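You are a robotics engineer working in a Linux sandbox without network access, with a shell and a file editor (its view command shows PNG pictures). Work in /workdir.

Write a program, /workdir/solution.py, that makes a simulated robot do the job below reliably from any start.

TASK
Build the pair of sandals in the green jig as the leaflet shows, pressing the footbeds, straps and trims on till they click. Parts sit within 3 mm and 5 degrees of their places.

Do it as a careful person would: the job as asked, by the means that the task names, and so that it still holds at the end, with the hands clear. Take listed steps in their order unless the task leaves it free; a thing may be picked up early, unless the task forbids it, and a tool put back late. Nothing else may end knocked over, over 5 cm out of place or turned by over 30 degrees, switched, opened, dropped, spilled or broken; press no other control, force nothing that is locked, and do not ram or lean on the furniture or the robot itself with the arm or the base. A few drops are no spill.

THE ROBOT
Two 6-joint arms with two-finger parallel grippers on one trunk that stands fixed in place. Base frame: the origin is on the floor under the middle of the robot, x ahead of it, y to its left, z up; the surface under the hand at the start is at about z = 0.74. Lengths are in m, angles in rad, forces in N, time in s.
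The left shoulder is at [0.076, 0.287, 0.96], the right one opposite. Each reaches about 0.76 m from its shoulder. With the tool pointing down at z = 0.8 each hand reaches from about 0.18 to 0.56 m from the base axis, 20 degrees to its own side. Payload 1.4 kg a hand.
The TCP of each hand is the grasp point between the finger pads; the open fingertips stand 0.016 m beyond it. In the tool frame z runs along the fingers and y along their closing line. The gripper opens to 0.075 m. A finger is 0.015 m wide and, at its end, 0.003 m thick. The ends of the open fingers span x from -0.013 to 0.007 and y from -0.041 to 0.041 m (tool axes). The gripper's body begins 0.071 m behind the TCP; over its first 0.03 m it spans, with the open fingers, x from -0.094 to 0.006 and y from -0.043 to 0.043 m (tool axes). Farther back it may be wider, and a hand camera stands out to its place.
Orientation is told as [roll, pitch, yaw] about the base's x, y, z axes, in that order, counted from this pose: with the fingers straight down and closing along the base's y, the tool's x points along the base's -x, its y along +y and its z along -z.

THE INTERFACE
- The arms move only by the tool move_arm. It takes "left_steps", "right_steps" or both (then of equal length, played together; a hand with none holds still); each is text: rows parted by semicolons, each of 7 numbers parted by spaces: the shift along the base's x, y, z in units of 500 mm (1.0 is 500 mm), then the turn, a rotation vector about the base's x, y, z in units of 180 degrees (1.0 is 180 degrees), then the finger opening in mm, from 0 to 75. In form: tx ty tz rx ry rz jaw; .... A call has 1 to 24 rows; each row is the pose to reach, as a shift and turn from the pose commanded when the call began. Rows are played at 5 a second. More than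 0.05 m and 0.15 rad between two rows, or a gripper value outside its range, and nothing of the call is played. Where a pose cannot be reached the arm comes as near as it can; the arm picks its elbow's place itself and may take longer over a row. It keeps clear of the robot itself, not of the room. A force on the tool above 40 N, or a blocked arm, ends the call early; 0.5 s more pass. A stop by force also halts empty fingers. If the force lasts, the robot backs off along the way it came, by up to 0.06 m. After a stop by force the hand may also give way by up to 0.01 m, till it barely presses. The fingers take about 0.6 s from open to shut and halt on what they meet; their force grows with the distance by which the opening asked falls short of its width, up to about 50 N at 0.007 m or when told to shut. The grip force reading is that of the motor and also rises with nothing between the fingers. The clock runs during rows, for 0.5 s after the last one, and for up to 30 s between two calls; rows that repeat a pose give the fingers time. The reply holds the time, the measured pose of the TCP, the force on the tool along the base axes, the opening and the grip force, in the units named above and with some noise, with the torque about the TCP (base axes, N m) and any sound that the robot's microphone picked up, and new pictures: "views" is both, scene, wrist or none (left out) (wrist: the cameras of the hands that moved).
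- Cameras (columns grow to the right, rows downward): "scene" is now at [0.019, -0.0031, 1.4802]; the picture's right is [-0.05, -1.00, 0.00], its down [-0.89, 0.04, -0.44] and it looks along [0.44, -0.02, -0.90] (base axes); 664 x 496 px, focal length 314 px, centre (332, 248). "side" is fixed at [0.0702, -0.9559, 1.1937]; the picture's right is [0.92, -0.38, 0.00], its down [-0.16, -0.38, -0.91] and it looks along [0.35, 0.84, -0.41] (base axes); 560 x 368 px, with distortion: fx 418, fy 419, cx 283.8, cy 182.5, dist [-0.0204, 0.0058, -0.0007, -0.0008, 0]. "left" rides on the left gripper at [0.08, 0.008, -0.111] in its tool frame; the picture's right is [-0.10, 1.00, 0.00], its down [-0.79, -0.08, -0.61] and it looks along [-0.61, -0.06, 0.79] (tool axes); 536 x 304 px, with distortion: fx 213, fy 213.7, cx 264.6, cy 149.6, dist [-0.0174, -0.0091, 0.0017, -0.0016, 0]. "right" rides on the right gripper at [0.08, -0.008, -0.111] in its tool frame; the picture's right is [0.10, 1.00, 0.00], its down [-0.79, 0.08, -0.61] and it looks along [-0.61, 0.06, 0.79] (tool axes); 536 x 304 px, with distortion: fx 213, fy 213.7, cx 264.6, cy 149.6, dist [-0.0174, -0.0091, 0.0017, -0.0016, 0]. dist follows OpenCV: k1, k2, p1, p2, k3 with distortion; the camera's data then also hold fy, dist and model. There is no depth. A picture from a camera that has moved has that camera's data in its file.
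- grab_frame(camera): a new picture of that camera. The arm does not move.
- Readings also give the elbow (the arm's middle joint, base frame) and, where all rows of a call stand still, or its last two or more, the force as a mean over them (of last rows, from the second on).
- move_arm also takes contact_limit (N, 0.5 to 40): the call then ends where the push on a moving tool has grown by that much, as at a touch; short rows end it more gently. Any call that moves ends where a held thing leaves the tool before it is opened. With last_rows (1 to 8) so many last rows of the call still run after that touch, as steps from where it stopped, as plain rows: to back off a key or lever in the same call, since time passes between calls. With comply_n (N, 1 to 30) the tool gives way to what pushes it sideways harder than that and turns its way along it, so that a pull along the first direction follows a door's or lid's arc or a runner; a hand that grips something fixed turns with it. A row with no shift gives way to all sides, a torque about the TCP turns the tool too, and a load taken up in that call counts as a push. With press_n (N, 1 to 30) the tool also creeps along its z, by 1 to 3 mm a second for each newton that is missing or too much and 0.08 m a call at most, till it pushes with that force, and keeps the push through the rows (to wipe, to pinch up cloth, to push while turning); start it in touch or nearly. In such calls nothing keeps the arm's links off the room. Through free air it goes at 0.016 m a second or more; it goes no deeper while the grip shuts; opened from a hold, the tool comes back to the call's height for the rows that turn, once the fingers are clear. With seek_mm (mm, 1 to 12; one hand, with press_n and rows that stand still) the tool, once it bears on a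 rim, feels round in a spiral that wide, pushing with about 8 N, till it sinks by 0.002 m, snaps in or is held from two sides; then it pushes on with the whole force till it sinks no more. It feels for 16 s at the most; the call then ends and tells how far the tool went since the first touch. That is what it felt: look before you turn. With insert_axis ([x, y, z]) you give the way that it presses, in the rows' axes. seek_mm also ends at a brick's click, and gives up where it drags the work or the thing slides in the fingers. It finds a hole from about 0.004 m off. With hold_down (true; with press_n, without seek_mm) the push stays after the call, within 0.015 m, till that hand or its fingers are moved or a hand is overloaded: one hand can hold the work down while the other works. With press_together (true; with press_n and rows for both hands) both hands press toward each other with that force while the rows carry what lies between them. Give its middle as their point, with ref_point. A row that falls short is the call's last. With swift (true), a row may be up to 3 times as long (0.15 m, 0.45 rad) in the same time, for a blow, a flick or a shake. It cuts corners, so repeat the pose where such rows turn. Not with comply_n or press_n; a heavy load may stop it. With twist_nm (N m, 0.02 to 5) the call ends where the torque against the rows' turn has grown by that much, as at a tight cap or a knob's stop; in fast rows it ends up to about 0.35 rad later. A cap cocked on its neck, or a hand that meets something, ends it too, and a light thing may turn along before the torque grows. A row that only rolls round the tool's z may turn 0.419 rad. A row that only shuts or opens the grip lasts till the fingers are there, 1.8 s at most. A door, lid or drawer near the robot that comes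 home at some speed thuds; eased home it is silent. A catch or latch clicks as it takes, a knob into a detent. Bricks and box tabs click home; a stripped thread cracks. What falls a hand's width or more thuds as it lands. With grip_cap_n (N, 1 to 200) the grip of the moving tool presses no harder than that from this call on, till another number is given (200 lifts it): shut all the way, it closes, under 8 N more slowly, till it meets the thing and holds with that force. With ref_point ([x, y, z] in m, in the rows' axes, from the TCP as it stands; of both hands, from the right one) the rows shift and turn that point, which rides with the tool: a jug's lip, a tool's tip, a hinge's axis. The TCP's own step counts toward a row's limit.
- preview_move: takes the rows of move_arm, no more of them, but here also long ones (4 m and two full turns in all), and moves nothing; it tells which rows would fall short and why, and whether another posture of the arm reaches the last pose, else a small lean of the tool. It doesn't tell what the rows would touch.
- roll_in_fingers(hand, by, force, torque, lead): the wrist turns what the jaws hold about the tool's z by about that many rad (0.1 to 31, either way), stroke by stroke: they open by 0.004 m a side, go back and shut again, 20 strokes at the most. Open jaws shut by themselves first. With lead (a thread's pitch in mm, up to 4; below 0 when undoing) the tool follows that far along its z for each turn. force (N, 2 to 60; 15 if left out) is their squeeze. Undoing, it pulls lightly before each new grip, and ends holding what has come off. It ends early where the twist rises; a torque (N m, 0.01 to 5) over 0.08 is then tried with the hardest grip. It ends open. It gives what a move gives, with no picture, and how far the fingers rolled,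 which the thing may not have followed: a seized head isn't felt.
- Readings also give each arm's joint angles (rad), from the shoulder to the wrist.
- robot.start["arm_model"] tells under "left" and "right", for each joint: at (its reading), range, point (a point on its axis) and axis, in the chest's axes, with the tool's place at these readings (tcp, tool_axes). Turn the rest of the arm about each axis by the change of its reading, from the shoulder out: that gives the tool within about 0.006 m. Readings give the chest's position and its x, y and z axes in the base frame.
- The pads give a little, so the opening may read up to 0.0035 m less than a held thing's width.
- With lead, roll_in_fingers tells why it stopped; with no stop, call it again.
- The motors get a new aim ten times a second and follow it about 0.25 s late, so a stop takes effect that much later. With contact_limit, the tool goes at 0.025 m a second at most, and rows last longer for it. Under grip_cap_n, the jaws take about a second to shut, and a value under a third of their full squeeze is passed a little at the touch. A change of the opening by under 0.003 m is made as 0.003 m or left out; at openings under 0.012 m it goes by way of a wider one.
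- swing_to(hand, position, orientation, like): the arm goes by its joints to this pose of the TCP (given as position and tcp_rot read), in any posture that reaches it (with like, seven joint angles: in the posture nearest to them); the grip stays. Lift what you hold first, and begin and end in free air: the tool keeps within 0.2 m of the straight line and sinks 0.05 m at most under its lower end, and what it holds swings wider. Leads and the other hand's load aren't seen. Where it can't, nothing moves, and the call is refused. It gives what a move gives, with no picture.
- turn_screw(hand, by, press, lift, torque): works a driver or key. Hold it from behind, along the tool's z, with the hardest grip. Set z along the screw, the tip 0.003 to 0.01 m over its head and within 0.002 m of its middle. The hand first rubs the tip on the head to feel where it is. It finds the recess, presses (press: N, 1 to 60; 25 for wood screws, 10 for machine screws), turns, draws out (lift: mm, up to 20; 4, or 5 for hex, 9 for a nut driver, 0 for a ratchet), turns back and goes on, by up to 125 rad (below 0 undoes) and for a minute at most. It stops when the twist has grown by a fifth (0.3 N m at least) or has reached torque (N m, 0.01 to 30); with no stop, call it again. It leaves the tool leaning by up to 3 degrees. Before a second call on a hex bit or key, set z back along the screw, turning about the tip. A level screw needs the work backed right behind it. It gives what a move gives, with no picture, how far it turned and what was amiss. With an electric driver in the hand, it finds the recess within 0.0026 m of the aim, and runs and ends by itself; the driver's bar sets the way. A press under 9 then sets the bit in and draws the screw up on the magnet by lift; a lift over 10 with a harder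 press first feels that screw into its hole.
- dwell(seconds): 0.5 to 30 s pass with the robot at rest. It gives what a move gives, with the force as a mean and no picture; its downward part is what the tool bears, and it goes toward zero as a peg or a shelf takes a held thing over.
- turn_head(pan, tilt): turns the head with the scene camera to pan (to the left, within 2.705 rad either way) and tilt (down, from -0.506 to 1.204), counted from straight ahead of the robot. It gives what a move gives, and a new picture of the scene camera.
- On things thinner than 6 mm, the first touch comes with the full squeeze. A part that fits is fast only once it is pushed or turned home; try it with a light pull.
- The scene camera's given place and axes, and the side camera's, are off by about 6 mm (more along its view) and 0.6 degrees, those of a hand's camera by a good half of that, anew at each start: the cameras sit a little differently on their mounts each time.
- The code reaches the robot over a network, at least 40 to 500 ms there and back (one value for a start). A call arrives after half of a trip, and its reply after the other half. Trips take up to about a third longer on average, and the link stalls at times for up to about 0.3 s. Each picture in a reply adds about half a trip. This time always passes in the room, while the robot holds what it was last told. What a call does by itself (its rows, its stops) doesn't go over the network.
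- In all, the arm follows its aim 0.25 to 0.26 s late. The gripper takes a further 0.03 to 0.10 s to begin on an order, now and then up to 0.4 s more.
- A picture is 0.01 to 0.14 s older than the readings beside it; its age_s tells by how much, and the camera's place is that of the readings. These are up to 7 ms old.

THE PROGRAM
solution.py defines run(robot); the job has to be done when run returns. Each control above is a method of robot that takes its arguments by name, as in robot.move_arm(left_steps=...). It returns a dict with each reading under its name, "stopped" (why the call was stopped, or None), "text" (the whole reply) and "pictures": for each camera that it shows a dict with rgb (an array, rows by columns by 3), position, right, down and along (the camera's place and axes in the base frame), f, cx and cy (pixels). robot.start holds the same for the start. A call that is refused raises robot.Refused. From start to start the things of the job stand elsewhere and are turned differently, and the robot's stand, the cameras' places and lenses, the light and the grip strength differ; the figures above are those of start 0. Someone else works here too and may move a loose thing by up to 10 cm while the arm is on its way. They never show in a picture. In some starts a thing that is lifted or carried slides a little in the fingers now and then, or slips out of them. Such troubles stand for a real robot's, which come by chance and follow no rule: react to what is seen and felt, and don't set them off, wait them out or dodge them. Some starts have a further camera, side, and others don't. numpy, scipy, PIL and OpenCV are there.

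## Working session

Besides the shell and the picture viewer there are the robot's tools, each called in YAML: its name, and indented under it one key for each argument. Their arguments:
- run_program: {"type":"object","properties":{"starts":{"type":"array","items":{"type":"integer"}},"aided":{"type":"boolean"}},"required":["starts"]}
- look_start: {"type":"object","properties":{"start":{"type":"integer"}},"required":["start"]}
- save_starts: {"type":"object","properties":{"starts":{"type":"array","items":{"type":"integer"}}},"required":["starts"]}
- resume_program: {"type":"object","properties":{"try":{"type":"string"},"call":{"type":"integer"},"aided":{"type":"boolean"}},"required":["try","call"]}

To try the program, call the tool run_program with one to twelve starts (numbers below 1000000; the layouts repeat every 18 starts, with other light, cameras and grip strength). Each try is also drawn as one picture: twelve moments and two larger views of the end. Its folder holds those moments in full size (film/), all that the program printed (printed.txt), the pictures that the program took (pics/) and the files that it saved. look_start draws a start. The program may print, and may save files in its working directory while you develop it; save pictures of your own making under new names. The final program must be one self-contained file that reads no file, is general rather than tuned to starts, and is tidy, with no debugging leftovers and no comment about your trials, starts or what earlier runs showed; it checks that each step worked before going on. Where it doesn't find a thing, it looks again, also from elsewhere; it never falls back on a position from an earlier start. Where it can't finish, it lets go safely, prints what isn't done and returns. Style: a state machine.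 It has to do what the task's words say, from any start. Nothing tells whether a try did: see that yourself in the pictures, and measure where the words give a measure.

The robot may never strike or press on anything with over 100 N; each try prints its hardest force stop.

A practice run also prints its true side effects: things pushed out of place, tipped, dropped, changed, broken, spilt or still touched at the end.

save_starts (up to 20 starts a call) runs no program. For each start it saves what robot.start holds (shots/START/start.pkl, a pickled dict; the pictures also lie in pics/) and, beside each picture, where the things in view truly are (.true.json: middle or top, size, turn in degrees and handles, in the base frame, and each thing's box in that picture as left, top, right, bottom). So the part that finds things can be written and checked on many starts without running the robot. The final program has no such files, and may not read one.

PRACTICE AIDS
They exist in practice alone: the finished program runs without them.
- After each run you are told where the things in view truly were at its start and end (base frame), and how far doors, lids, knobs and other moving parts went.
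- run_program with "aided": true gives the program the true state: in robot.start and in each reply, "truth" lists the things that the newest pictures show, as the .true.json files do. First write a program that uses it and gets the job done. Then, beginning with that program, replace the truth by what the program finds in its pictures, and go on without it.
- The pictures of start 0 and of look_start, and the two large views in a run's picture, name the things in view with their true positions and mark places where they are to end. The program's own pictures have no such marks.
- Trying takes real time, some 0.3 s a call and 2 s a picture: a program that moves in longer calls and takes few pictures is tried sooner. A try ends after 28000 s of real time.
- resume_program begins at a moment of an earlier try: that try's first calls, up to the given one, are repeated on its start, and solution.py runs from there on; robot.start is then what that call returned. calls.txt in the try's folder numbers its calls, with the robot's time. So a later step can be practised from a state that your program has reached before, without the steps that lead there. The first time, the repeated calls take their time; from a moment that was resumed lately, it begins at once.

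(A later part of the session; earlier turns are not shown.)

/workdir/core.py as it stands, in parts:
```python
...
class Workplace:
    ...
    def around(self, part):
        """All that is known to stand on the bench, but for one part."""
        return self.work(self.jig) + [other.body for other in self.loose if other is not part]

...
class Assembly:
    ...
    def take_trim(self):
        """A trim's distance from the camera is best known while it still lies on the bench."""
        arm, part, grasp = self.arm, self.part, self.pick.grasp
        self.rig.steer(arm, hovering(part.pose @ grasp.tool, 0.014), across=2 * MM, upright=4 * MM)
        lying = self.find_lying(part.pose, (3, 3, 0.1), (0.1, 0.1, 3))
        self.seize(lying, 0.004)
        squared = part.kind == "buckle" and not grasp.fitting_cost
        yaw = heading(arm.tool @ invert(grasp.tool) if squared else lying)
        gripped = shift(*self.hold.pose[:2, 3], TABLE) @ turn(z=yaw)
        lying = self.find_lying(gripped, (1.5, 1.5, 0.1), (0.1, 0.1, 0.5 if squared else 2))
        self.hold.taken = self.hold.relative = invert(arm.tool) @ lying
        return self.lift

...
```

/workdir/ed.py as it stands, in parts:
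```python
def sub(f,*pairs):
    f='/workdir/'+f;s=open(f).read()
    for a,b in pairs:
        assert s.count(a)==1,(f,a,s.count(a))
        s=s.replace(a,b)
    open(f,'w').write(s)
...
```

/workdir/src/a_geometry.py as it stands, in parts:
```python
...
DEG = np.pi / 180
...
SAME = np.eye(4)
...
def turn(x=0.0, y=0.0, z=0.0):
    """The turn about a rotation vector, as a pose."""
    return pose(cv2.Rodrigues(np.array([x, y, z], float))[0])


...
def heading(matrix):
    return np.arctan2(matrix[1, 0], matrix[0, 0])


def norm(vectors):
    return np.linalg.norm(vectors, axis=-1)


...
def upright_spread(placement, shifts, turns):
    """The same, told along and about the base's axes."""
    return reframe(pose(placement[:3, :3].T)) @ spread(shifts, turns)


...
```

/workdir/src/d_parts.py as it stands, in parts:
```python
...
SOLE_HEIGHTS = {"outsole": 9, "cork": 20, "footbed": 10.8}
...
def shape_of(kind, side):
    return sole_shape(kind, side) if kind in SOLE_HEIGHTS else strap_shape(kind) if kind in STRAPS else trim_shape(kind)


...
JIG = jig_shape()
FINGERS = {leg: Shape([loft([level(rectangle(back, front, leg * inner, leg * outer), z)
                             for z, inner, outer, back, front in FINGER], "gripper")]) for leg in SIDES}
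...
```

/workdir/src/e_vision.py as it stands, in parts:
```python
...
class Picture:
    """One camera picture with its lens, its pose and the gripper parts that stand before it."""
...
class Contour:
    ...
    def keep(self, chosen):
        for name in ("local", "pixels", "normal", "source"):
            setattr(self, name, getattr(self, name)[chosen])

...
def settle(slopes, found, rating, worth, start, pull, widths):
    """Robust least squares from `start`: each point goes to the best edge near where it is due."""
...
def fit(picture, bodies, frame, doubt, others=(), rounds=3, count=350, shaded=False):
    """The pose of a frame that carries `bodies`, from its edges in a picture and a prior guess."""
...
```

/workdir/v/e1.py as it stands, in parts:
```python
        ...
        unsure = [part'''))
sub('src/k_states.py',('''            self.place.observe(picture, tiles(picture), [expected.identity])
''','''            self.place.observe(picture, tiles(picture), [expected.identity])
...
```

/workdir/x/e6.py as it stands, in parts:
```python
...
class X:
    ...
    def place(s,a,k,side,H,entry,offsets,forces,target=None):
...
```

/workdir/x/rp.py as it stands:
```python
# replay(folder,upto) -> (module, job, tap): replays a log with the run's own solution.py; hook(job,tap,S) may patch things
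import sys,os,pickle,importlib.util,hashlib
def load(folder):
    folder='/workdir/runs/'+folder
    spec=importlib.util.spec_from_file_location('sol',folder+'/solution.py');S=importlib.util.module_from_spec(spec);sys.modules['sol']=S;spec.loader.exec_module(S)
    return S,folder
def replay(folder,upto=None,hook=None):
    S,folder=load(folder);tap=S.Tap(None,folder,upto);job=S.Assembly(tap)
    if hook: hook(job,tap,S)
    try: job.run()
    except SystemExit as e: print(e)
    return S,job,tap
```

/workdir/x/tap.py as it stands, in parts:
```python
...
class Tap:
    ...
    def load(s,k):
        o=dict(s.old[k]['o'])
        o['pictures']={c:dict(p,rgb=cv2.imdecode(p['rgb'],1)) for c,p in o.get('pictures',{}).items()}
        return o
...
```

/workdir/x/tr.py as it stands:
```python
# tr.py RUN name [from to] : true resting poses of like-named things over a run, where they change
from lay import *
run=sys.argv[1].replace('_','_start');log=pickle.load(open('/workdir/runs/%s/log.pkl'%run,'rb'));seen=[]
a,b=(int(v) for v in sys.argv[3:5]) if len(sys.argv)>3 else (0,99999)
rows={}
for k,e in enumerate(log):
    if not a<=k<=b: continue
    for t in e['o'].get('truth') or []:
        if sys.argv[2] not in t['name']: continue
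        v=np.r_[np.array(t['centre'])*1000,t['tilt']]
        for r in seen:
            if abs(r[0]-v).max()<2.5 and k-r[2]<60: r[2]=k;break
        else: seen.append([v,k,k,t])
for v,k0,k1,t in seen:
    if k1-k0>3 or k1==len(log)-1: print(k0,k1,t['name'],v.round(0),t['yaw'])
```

```bash
cd /workdir/x && python3 tr.py 039_166 flower; grep -n "flower" ../runs/039_start166/trace.txt | cut -c1-150; python3 - <<'EOF'
import pickle,glob,numpy as np
# flower yaw just before and after the click, over many fittings
for f in sorted(glob.glob('/workdir/runs/0[34][019]_start*/log.pkl'))[-36:]:
    log=pickle.load(open(f,'rb'));sn=[k for k,e in enumerate(log) if 'snap' in e['o'].get('text','')]
    def fl(k,step):
        while 0<=k<len(log):
            t=[t for t in log[k]['o'].get('truth') or [] if 'flower' in t['name'] and t['centre'][2]>.815]
            if t: return k,t
            k+=step
        return k,[]
    out=[]
    for k in sn[8:10]:
        a,ta=fl(k-1,-1);b,tb=fl(k+1,1)
        e=lambda ts:[(int((t['yaw']-90+30)%60-30),round(t['centre'][2]*1000)) for t in ts]
        out.append((e(ta),e(tb)))
    print(f[-20:-8],out)
EOF
```

```text
0 553 leather flower [392. 456. 745.   0.] -68.0
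0 616 leather flower [ 407. -113.  745.    0.] -147.0
554 577 leather flower [466. 483. 745.   0.] -64.0
581 592 leather flower [620. 129. 838.   0.] 150.0
583 596 leather flower [620. 128. 833.   0.] 150.0
597 827 leather flower [621. 128. 824.   1.] 150.0
622 630 leather flower [ 509. -181.  745.    0.] -42.0
634 650 leather flower [ 539. -175.  745.    0.] -38.0
662 827 leather flower [621.  12. 824.   0.] -85.0
487: 551 1105s choose w 26 flower side 1 arm 1 at [381.  453.4 744.4] tilt 29 rss 376 cpu 0
491: 564 1131s !! take_trim the left hand has missed the flower
496: 566 1134s choose STRAY w 26 flower side 1 arm 1 at [457.4 482.4 744.4] tilt 29 rss 376 cpu 0
497: 568 1140s     rummage flower [457.7 483.1 744.6] tilt 2 sc 0.87 sup 0.89 {'col': -72.8, 'nov': 0.87, 'vis': 1.0, 'pen': -3.75, 'gap': 3.75, 'len'
542: 604 1194s choose w 26 flower side -1 arm -1 at [ 395.4 -116.4  744.4] tilt 44 rss 376 cpu 0
553: 624 1235s choose w 26 flower side -1 arm -1 at [ 497.5 -186.   744.4] tilt 44 rss 376 cpu 0
562: 638 1257s !! inspect the flower is not held as it should be
567: 640 1261s choose STRAY w 26 flower side -1 arm -1 at [ 527.6 -178.1  744.4] tilt 44 rss 376 cpu 2
568: 642 1268s     rummage flower [ 527.  -177.5  744.5] tilt 0 sc 0.72 sup 0.74 {'col': -76.47, 'nov': 0.85, 'vis': 1.0, 'pen': -0.58, 'gap': 0.58, '
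039_start162 [([(-1, 824)], [(-1, 823)]), ([(1, 824), (-1, 823)], [(1, 823), (-1, 823)])]
039_start163 [([(0, 824)], [(0, 823)]), ([(0, 823), (0, 824)], [(0, 823), (0, 823)])]
039_start164 [([(0, 824)], [(0, 823)]), ([(1, 824), (0, 823)], [(1, 823), (0, 823)])]
039_start165 [([(1, 824)], [(1, 823)]), ([(-1, 824), (1, 823)], [(-1, 823), (1, 823)])]
039_start166 [([(1, 824)], [(0, 823)]), ([(0, 823), (4, 824)], [(0, 823), (5, 823)])]
039_start167 [([(0, 824)], [(0, 823)]), ([(1, 824), (0, 823)], [(1, 823), (0, 823)])]
039_start168 [([(0, 824)], [(0, 823)]), ([(2, 824), (0, 823)], [(2, 823), (0, 823)])]
039_start169 [([(-1, 824)], [(-1, 823)]), ([(0, 827), (-1, 823)], [(0, 823), (-1, 823)])]
039_start170 [([(-1, 823)], [(-1, 823)]), ([(-1, 823), (0, 826)], [(-1, 823), (0, 823)])]
039_start171 [([(-1, 824)], [(-1, 823)]), ([(0, 824), (-1, 823)], [(0, 823), (-1, 823)])]
039_start172 [([(-1, 824)], [(-1, 823)]), ([(-1, 823)], [(-1, 823)])]
039_start173 [([(0, 824)], [(-1, 823)]), ([(0, 823), (0, 824)], [(0, 823), (0, 823)])]
040_start174 []
040_start175 [([(1, 824)], [(1, 823)]), ([(1, 823), (-1, 824)], [(1, 823), (-1, 823)])]
040_start176 [([(0, 824)], [(0, 823)]), ([(0, 823), (0, 824)], [(0, 823), (0, 823)])]
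040_start177 [([(-2, 824)], [(-2, 823)]), ([(2, 824), (-2, 823)], [(2, 823), (-2, 823)])]
040_start178 [([(1, 824)], [(1, 823)]), ([(1, 823), (1, 824)], [(1, 823), (1, 823)])]
040_start179 []
040_start180 [([(0, 823)], [(0, 823)]), ([(1, 824), (0, 823)], [(1, 823), (0, 823)])]
040_start181 [([(1, 824)], [(1, 823)]), ([(1, 823), (0, 824)], [(1, 823), (0, 823)])]
040_start182 [([(0, 824)], [(0, 823)]), ([(0, 823), (0, 823)], [(0, 823), (0, 823)])]
040_start183 [([(0, 824)], [(0, 823)]), ([(0, 824), (0, 823)], [(0, 823), (0, 823)])]
040_start184 [([(1, 824)], [(1, 823)]), ([(1, 823), (0, 824)], [(1, 823), (0, 823)])]
040_start191 [([(-1, 824)], [(-1, 823)]), ([(-1, 823), (0, 823)], [(-1, 823), (0, 823)])]
041_start174 [([(1, 824)], [(1, 823)]), ([(1, 824), (1, 823)], [(1, 823), (1, 823)])]
041_start179 [([(-2, 827)], [(-3, 823)]), ([(1, 824), (-3, 823)], [(1, 823), (-3, 823)])]
041_start192 [([(1, 824)], [(1, 823)]), ([(0, 824), (1, 823)], [(0, 823), (1, 823)])]
041_start193 [([(0, 823)], [(0, 823)]), ([(0, 823), (0, 824)], [(0, 823), (0, 823)])]
041_start194 [([(0, 824)], [(1, 823)]), ([(0, 824), (1, 823)], [(0, 823), (1, 823)])]
041_start195 [([(0, 824)], [(0, 823)]), ([(0, 827), (0, 823)], [(0, 823), (0, 823)])]
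041_start196 [([(2, 824)], [(2, 823)]), ([(2, 823), (1, 824)], [(2, 823), (1, 823)])]
041_start197 [([(-1, 824)], [(-1, 823)]), ([(0, 824), (-1, 823)], [(0, 823), (-1, 823)])]
041_start198 [([(0, 824)], [(0, 823)]), ([(1, 827), (0, 823)], [(1, 823), (0, 823)])]
041_start199 [([(1, 823)], [(1, 823)]), ([(1, 823), (0, 824)], [(1, 823), (0, 823)])]
041_start200 [([(0, 824)], [(0, 823)]), ([(1, 824), (0, 823)], [(1, 823), (0, 823)])]
041_start201 [([(-1, 824)], [(-1, 823)]), ([(0, 824), (-1, 823)], [(0, 823), (-1, 823)])]
```

```bash
cd /workdir/x && awk '$1>=604 && $1<=672' ../runs/039_start166/trace.txt | sed "s/{'col.*//" | cut -c1-140 | grep -v "bear_down\|locate\|find_sandal"
```

```text
 604 1194s     fit find_in_place 0.81 182 [-0.1  0.1  0.1 -2.  -1.6  1.4]
 604 1194s verify [-0.2  0.   0.4 -4.  -4.2  2.7] cpu 0
 604 1194s search missing  cpu 0
 604 1194s choose w 26 flower side -1 arm -1 at [ 395.4 -116.4  744.4] tilt 44 rss 376 cpu 0
 608 1207s approach  cpu 0
 610 1209s     fit find_lying 0.70 204 [-2.4  1.6 -0.   0.   0.  17.2]
 612 1212s     lower [-0.2  0.6 -0.3  3.4 -2.3  2.2]
 616 1218s     fit find_lying 0.65 182 [-0.1 -0.6 -0.  -0.   0.1  2.3]
 616 1218s take_trim  cpu 0
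 617 1220s lift  cpu 0
 618 1220s     fit find 0.80 185 [ 0.3 -0.8  0.1  0.4  0.7 -0.1]
 618 1220s inspect rest w=25.4 cpu 2
 620 1228s     fit find 0.75 184 [ 0.  -0.1  0.1 -0.3 -0.1  0.1]
 624 1235s rest  cpu 0
 624 1235s choose w 26 flower side -1 arm -1 at [ 497.5 -186.   744.4] tilt 44 rss 376 cpu 0
 626 1239s approach  cpu 0
 628 1241s     fit find_lying 0.67 199 [ -0.    3.4  -0.   -0.    0.  -10.1]
 629 1243s     lower [ 0.9  0.9  0.6 -1.   1.5  7.8]
 633 1248s     fit find_lying 0.56 182 [ 1.4 -0.2  0.   0.   0.  -5. ]
 633 1248s take_trim  cpu 0
 634 1250s !! lift the right arm was stopped: stopped in row 4 (right hand): the held thing left the tool; the commanded pose is now the mea
 634 1250s lift  cpu 0
 636 1253s recover  cpu 0
 638 1257s !! inspect the flower is not held as it should be
 638 1257s inspect  cpu 0
 638 1257s recover  cpu 0
 640 1261s search missing  cpu 2
 640 1261s search missing  cpu 0
 640 1261s choose STRAY w 26 flower side -1 arm -1 at [ 527.6 -178.1  744.4] tilt 44 rss 376 cpu 2
 642 1268s     rummage flower [ 527.  -177.5  744.5] tilt 0 sc 0.72 sup 0.74 
 642 1268s approach  cpu 4
 645 1275s     fit find_lying 0.66 193 [ 0.1 -0.5  0.  -0.  -0.1 38.3]
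 646 1277s     lower [ 0.5  0.3 -0.3  4.3  0.5 -0.7]
 650 1282s     fit find_lying 0.70 178 [ 0.7  0.6  0.  -0.   0.  14.9]
 650 1282s take_trim  cpu 0
 651 1286s lift  cpu 0
 652 1286s     fit find 0.70 185 [-0.3 -0.3  0.2  0.1 -0.6  0.4]
 652 1286s inspect fit w=25.2 cpu 0
 655 1291s     fit find 0.71 181 [ 0.1  0.4  0.1 -0.5  0.3  0.2]
 655 1291s     measure [-0.7  1.5 17.6  3.  -2.1  3.3] aim [0. 0.]
 655 1291s bring  cpu 0
 658 1293s     fit find 0.69 182 [-0.1  0.5 -0.1 -0.6  0.3  0.2]
 658 1293s     measure [ 1.1 -0.3 13.8  4.9 -5.6 -0.7] aim [0. 0.]
 661 1298s align  cpu 0
 664 1302s     fit find 0.72 148 [ 0.1 -0.1  0.  -0.2  0.2  0.3]
 664 1302s     measure [ 0.   0.5  1.5 -1.7 -7.2 -4. ] aim [0. 0.]
 664 1302s insert snaps 0 cpu 0
 668 1311s press snaps 1 cpu 0
 670 1316s release  cpu 0
 671 1316s     fit find_in_place 0.74 195 [-0.1 -0.1  0.1 -2.6 -6.  11.7]
 671 1316s verify [ -0.2  -0.    0.5  -6.9 -13.   24.2] cpu 0
 671 1316s search missing  cpu 0
 671 1316s choose w 33 buckle side -1 arm 1 at [323.5  44.2 744.2] tilt 37 rss 376 cpu 0
```

```bash
cd /workdir/x && python3 - <<'EOF'
import pickle
log=pickle.load(open('/workdir/runs/039_start166/log.pkl','rb'))
for k in range(640,672):
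    t=[t for t in log[k]['o'].get('truth') or [] if 'flower' in t['name'] and t['centre'][1]<.1]
    o=log[k]['o']
    if t: print(k,log[k]['n'],t[0]['centre'],t[0]['yaw'],t[0]['tilt'],o.get('right_tcp_rot'),o.get('right_grip_width'))
EOF
```

```text
640 grab_frame [0.539, -0.175, 0.745] -38.0 0 None None
641 move_arm [0.539, -0.175, 0.745] -38.0 0 [-0.047, -0.778, 1.26] 0.043
642 grab_frame [0.539, -0.175, 0.745] -38.0 0 None None
643 move_arm [0.539, -0.175, 0.745] -38.0 0 [-0.044, -0.78, 1.318] 0.043
644 move_arm [0.539, -0.175, 0.745] -38.0 0 [-0.058, -0.782, 1.324] 0.043
645 grab_frame [0.539, -0.175, 0.745] -38.0 0 None None
646 move_arm [0.539, -0.175, 0.745] -38.0 0 [-0.057, -0.782, 1.363] 0.043
647 move_arm [0.539, -0.175, 0.745] -38.0 0 [-0.065, -0.782, 1.368] 0.031
648 move_arm [0.539, -0.175, 0.745] -37.0 0 [-0.056, -0.78, 1.363] 0.026
649 move_arm [0.54, -0.175, 0.746] -37.0 0 [-0.061, -0.782, 1.367] 0.0252
650 grab_frame [0.54, -0.175, 0.746] -37.0 0 None None
651 move_arm [0.539, -0.176, 0.794] -37.0 0 [-0.058, -0.787, 1.363] 0.0252
652 grab_frame [0.539, -0.176, 0.794] -37.0 0 None None
653 move_arm [0.622, 0.016, 0.865] -84.0 0 [0.03, -0.845, 0.472] 0.0252
654 move_arm [0.619, 0.013, 0.84] -85.0 0 [0.03, -0.843, 0.464] 0.0252
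655 grab_frame [0.619, 0.014, 0.84] -85.0 0 None None
656 move_arm [0.62, 0.014, 0.837] -85.0 1 [0.031, -0.848, 0.461] 0.0252
657 move_arm [0.621, 0.011, 0.837] -85.0 1 [0.03, -0.847, 0.455] 0.0252
658 grab_frame [0.621, 0.011, 0.834] -85.0 0 None None
659 move_arm [0.62, 0.01, 0.827] -85.0 0 [0.031, -0.838, 0.454] 0.0252
660 move_arm [0.621, 0.011, 0.828] -85.0 0 [0.031, -0.836, 0.453] 0.0252
661 move_arm [0.619, 0.012, 0.827] -85.0 0 [0.03, -0.834, 0.459] 0.0252
662 move_arm [0.621, 0.012, 0.824] -85.0 0 [0.028, -0.846, 0.459] 0.0252
663 move_arm [0.62, 0.012, 0.824] -85.0 0 [0.026, -0.839, 0.459] 0.0252
664 grab_frame [0.62, 0.012, 0.824] -85.0 0 None None
665 move_arm [0.62, 0.012, 0.824] -85.0 0 [0.028, -0.836, 0.454] 0.0252
666 move_arm [0.62, 0.012, 0.824] -86.0 0 [0.031, -0.836, 0.449] 0.0252
667 move_arm [0.62, 0.012, 0.823] -85.0 0 [0.029, -0.836, 0.454] 0.0252
668 move_arm [0.62, 0.012, 0.823] -85.0 0 [0.031, -0.843, 0.45] 0.0252
669 move_arm [0.62, 0.012, 0.823] -85.0 0 [0.032, -0.84, 0.45] 0.0402
670 move_arm [0.62, 0.012, 0.823] -85.0 0 [0.035, -0.843, 0.449] 0.0402
671 grab_frame [0.62, 0.012, 0.823] -85.0 0 None None
```

```bash
cd /workdir/x && cat > u7.py <<'EOF'
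from rp import *
import numpy as np,copy
def hook(job,tap,S):
    fl=job.find_lying
    def find_lying(placement,shifts,turns):
        if job.part.kind not in('flower','buckle'): return fl(placement,shifts,turns)
        look=job.rig.look;keep=[]
        job.rig.look=lambda arm:(keep.append(look(arm)),keep[0])[1]
        r=fl(placement,shifts,turns);job.rig.look=look
        P=keep[0];k=len(tap.log)-1
        ts=[t for t in tap.log[k]['o']['truth'] if job.part.kind in t['name'] and S.norm(np.array(t['centre'])-r[:3,3])<.06]
        names={id(S.shape_of(kk,s)):(kk,s) for kk in S.KINDS for s in S.SIDES}|{id(S.JIG):'jig'}|{id(S.FINGERS[s]):('finger',s) for s in S.SIDES}
        if ts: OUT.append(dict(call=k,kind=job.part.kind,P=dict(P.__dict__,rgb=P.rgb.astype(np.uint8)),placement=placement,shifts=shifts,turns=turns,others=[(names[id(s)],T) for s,T in job.arm.fingers+job.place.around(job.part)],yaw=ts[0]['yaw'],result=r,jig=job.place.jig))
        return r
    job.find_lying=find_lying
for f in sys.argv[1:]:
    OUT=[];replay(f,None,hook);pickle.dump(OUT,open('/workdir/v/lying_%s.pkl'%f,'wb'));print(f,len(OUT),flush=True)
EOF
export OMP_NUM_THREADS=1; (python3 u7.py 039_start166 041_start192 041_start194 041_start198 > /tmp/a.txt 2>&1 &  python3 u7.py 041_start179 041_start196 041_start199 041_start200 > /tmp/b.txt 2>&1; wait); grep -v Setback /tmp/a.txt /tmp/b.txt
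```

```text
Still running in the background as job /tmp/bash_jobs.1000/cb0c0d880a68 (pid 23952).
```

```bash
cd /workdir; cat /tmp/bash_jobs.1000/cb0c0d880a68/rc 2>/dev/null; grep -v Setback /tmp/a.txt /tmp/b.txt; ls -la v/lying_*; pgrep -af u7.py
```

```text
0
/tmp/a.txt:Both sandals are built.
/tmp/a.txt:039_start166 12
/tmp/a.txt:Both sandals are built.
/tmp/a.txt:041_start192 14
/tmp/a.txt:Both sandals are built.
/tmp/a.txt:041_start194 12
/tmp/a.txt:Both sandals are built.
/tmp/a.txt:041_start198 11
/tmp/b.txt:Both sandals are built.
/tmp/b.txt:041_start179 12
/tmp/b.txt:Both sandals are built.
/tmp/b.txt:041_start196 12
/tmp/b.txt:Both sandals are built.
/tmp/b.txt:041_start199 11
/tmp/b.txt:Both sandals are built.
/tmp/b.txt:041_start200 8
-rw-r--r-- 1 agent agent 7865646 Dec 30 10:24 v/lying_039_start166.pkl
-rw-r--r-- 1 agent agent 7866940 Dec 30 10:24 v/lying_041_start179.pkl
-rw-r--r-- 1 agent agent 9172154 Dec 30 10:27 v/lying_041_start192.pkl
-rw-r--r-- 1 agent agent 7864244 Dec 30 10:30 v/lying_041_start194.pkl
-rw-r--r-- 1 agent agent 7866308 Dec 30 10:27 v/lying_041_start196.pkl
-rw-r--r-- 1 agent agent 7211973 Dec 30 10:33 v/lying_041_start198.pkl
-rw-r--r-- 1 agent agent 7211881 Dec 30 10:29 v/lying_041_start199.pkl
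-rw-r--r-- 1 agent agent 5244543 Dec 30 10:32 v/lying_041_start200.pkl
```

```bash
cd /workdir/x && cat > u8.py <<'EOF'
from lay import *
sh=lambda n:JIG if n=='jig' else FINGERS[n[1]] if n[0]=='finger' else shape_of(n[0],n[1] if n[0] in SOLE_HEIGHTS else 1)
D=[d for f in sorted(glob.glob('/workdir/v/lying_*.pkl')) for d in pickle.load(open(f,'rb')) if d['kind']=='flower']
def pic(d):
    P=Picture.__new__(Picture);P.__dict__.update(d['P']);P.rgb=P.rgb.astype(np.float32);return P
def err(T,d): return (np.degrees(heading(T)-heading(d['jig']))-(d['yaw']+90)+30)%60-30
def go(d,start,yaw,n=1):
    P=pic(d);o=[(sh(n),T) for n,T in d['others']]
    for _ in range(n):
        r=fit(P,[(shape_of('flower',1),SAME)],start,upright_spread(start,d['shifts'],(0.1,0.1,yaw)),o,shaded=True);start=r.pose
    return r
first=[d for d in D if d['turns'][2]==3];second=[d for d in D if d['turns'][2]!=3]
print('as run: first',np.array([err(d['result'],d) for d in first]).round(1));print('second',np.array([err(d['result'],d) for d in second]).round(1))
for name,ds in(('first',first),('second',second)):
  for yaw,n in((2,1),(3,1),(6,1),(10,1),(6,2)):
    row=[]
    for off in(0,-8,8,15):
        e=np.array([err(go(d,d['placement']@turn(z=(off-err(d['placement'],d))*DEG),yaw,n).pose,d) for d in ds])
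        row.append('%+d: rms %.1f max %.1f'%(off,np.sqrt((e**2).mean()),abs(e).max()))
    print(name,yaw,n,' | '.join(row),flush=True)
EOF
OMP_NUM_THREADS=1 timeout 550 python3 u8.py
```

```text
as run: first [-1.1  0.2 -0.1 -5.2  1.8 -0.2 -0.1 -3.7 -0.4 -0.9 -1.7 -0.9 -0.9 -0.7 -0.7 -0.5 -0.7 -0.6  0.1 -0.2  0.2]
second [-0.3  0.3 12.6 -5.3  2.2 -0.  -0.5 -4.7  0.  -1.  -1.2 -0.8 -0.6 -0.1  0.2 -0.5 -0.6  0.3 -0.6 -0. ]
first 2 1 +0: rms 0.5 max 1.3 | -8: rms 6.5 max 8.0 | +8: rms 6.4 max 8.0 | +15: rms 14.7 max 15.0
first 3 1 +0: rms 0.8 max 2.4 | -8: rms 4.6 max 8.0 | +8: rms 4.5 max 8.0 | +15: rms 13.8 max 15.0
first 6 1 +0: rms 1.1 max 3.2 | -8: rms 2.8 max 8.0 | +8: rms 2.5 max 8.1 | +15: rms 6.6 max 15.0
first 10 1 +0: rms 1.2 max 3.4 | -8: rms 2.3 max 7.9 | +8: rms 2.3 max 8.3 | +15: rms 3.8 max 15.5
first 6 2 +0: rms 1.2 max 3.6 | -8: rms 2.4 max 7.9 | +8: rms 2.2 max 8.1 | +15: rms 4.0 max 15.3
second 2 1 +0: rms 0.4 max 0.8 | -8: rms 6.9 max 8.4 | +8: rms 6.8 max 8.3 | +15: rms 14.6 max 15.8
second 3 1 +0: rms 0.7 max 2.3 | -8: rms 5.5 max 8.7 | +8: rms 5.6 max 8.5 | +15: rms 13.9 max 17.6
second 6 1 +0: rms 1.7 max 5.1 | -8: rms 3.6 max 9.0 | +8: rms 3.7 max 8.5 | +15: rms 8.1 max 18.7
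second 10 1 +0: rms 2.0 max 6.3 | -8: rms 3.1 max 9.2 | +8: rms 3.3 max 8.4 | +15: rms 5.4 max 18.8
second 6 2 +0: rms 1.8 max 5.5 | -8: rms 3.2 max 9.1 | +8: rms 4.2 max 11.6 | +15: rms 6.3 max 19.0
```

```bash
cd /workdir && python3 - <<'EOF'
from ed import *
sub('src/k_states.py',('lying = self.find_lying(part.pose, (3, 3, 0.1), (0.1, 0.1, 3))','lying = self.find_lying(part.pose, (3, 3, 0.1), (0.1, 0.1, 8 if part.kind == "flower" else 3))'))
EOF
python3 build.py && cp core.py solution.py && cp -r src v/src_042 && python3 -c "import solution; print(solution.run)" && wc -l solution.py && awk 'length>120' solution.py | wc -l; grep -n "open(\|pickle\|truth\|import \|print(" solution.py; grep -n "^ *#" solution.py | grep -v -- "-----"; grep -niE "trial|earlier run|debug|start [0-9]|todo" solution.py
```

```text
<function run at 0x7f48244abb00>
2831 solution.py
0
6:import contextlib
7:import copy
8:import functools
9:import itertools
10:from dataclasses import dataclass
11:from typing import NamedTuple
13:import cv2
14:import numpy as np
15:from scipy import fft, ndimage
16:from scipy.spatial.transform import Rotation
967:    """One arm: its readings, what it was last told, and the errors that lie between readings and truth."""
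2285:                print(f"Setback: {trouble}")
2827:        print("Not built in: " + ", ".join(left) if left else "Both sandals are built.")
286:# A part's frame: x toward the toe, y to the left, z up from its underside, as it sits in the sandal.
303:# What a metal shows, by how steeply the mirrored line of sight rises: bench, bench, walls, ceiling, lamp.
339:# Cross sections of a finger: tool z, then inner and outer y beyond the opening, then x of its back and front.
953:# Of each joint: its offset, its give under load (rad per N m) and its lag behind the last motion.
956:# The same for how far the readings trail the command, and how much that scatters from move to move.
1254:# The robot keeps these balls of its fingers and hands (x, y, z, radius) out of the box around its stand.
1965:# The share of a part's edges that a picture must bear out: to trust a pose, and to tell the part from bare bench.
2337:    # -- getting to know the bench
2420:    # -- fetching a part
2615:    # -- changing the grasp
2664:    # -- building it in
2801:    # -- trouble, and the end
677:        trials = [settle(slopes, found, rating, worth, start, -state, widths) for start in starts]
679:            trials, key=lambda trial: trial[2] @ worth - 0.25 * np.sum((state + trial[0]) ** 2))
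```

```bash
cd /workdir && python3 - <<'EOF'
from ed import *
sub('src/e_vision.py',('trials = [settle(','outcomes = [settle('),
('trials, key=lambda trial: trial[2] @ worth - 0.25 * np.sum((state + trial[0]) ** 2))','outcomes, key=lambda outcome: outcome[2] @ worth - 0.25 * np.sum((state + outcome[0]) ** 2))'))
EOF
python3 build.py && cp core.py solution.py && rm -r v/src_042 && cp -r src v/src_042 && cd x && OMP_NUM_THREADS=1 python3 - <<'EOF'
from lay import *
sh=lambda n:JIG if n=='jig' else FINGERS[n[1]] if n[0]=='finger' else shape_of(n[0],n[1] if n[0] in SOLE_HEIGHTS else 1)
d=pickle.load(open('/workdir/v/lying_041_start179.pkl','rb'))[0]
P=Picture.__new__(Picture);P.__dict__.update(d['P']);P.rgb=P.rgb.astype(np.float32)
print(fit(P,[(shape_of(d['kind'],1),SAME)],d['placement'],upright_spread(d['placement'],d['shifts'],d['turns']),[(sh(n),T) for n,T in d['others']],shaded=True).support)
EOF
md5sum /workdir/solution.py
```

```text
0.6627516949905694
1048a87c17ec2b4fa4b15a3f3672bf31  /workdir/solution.py
```

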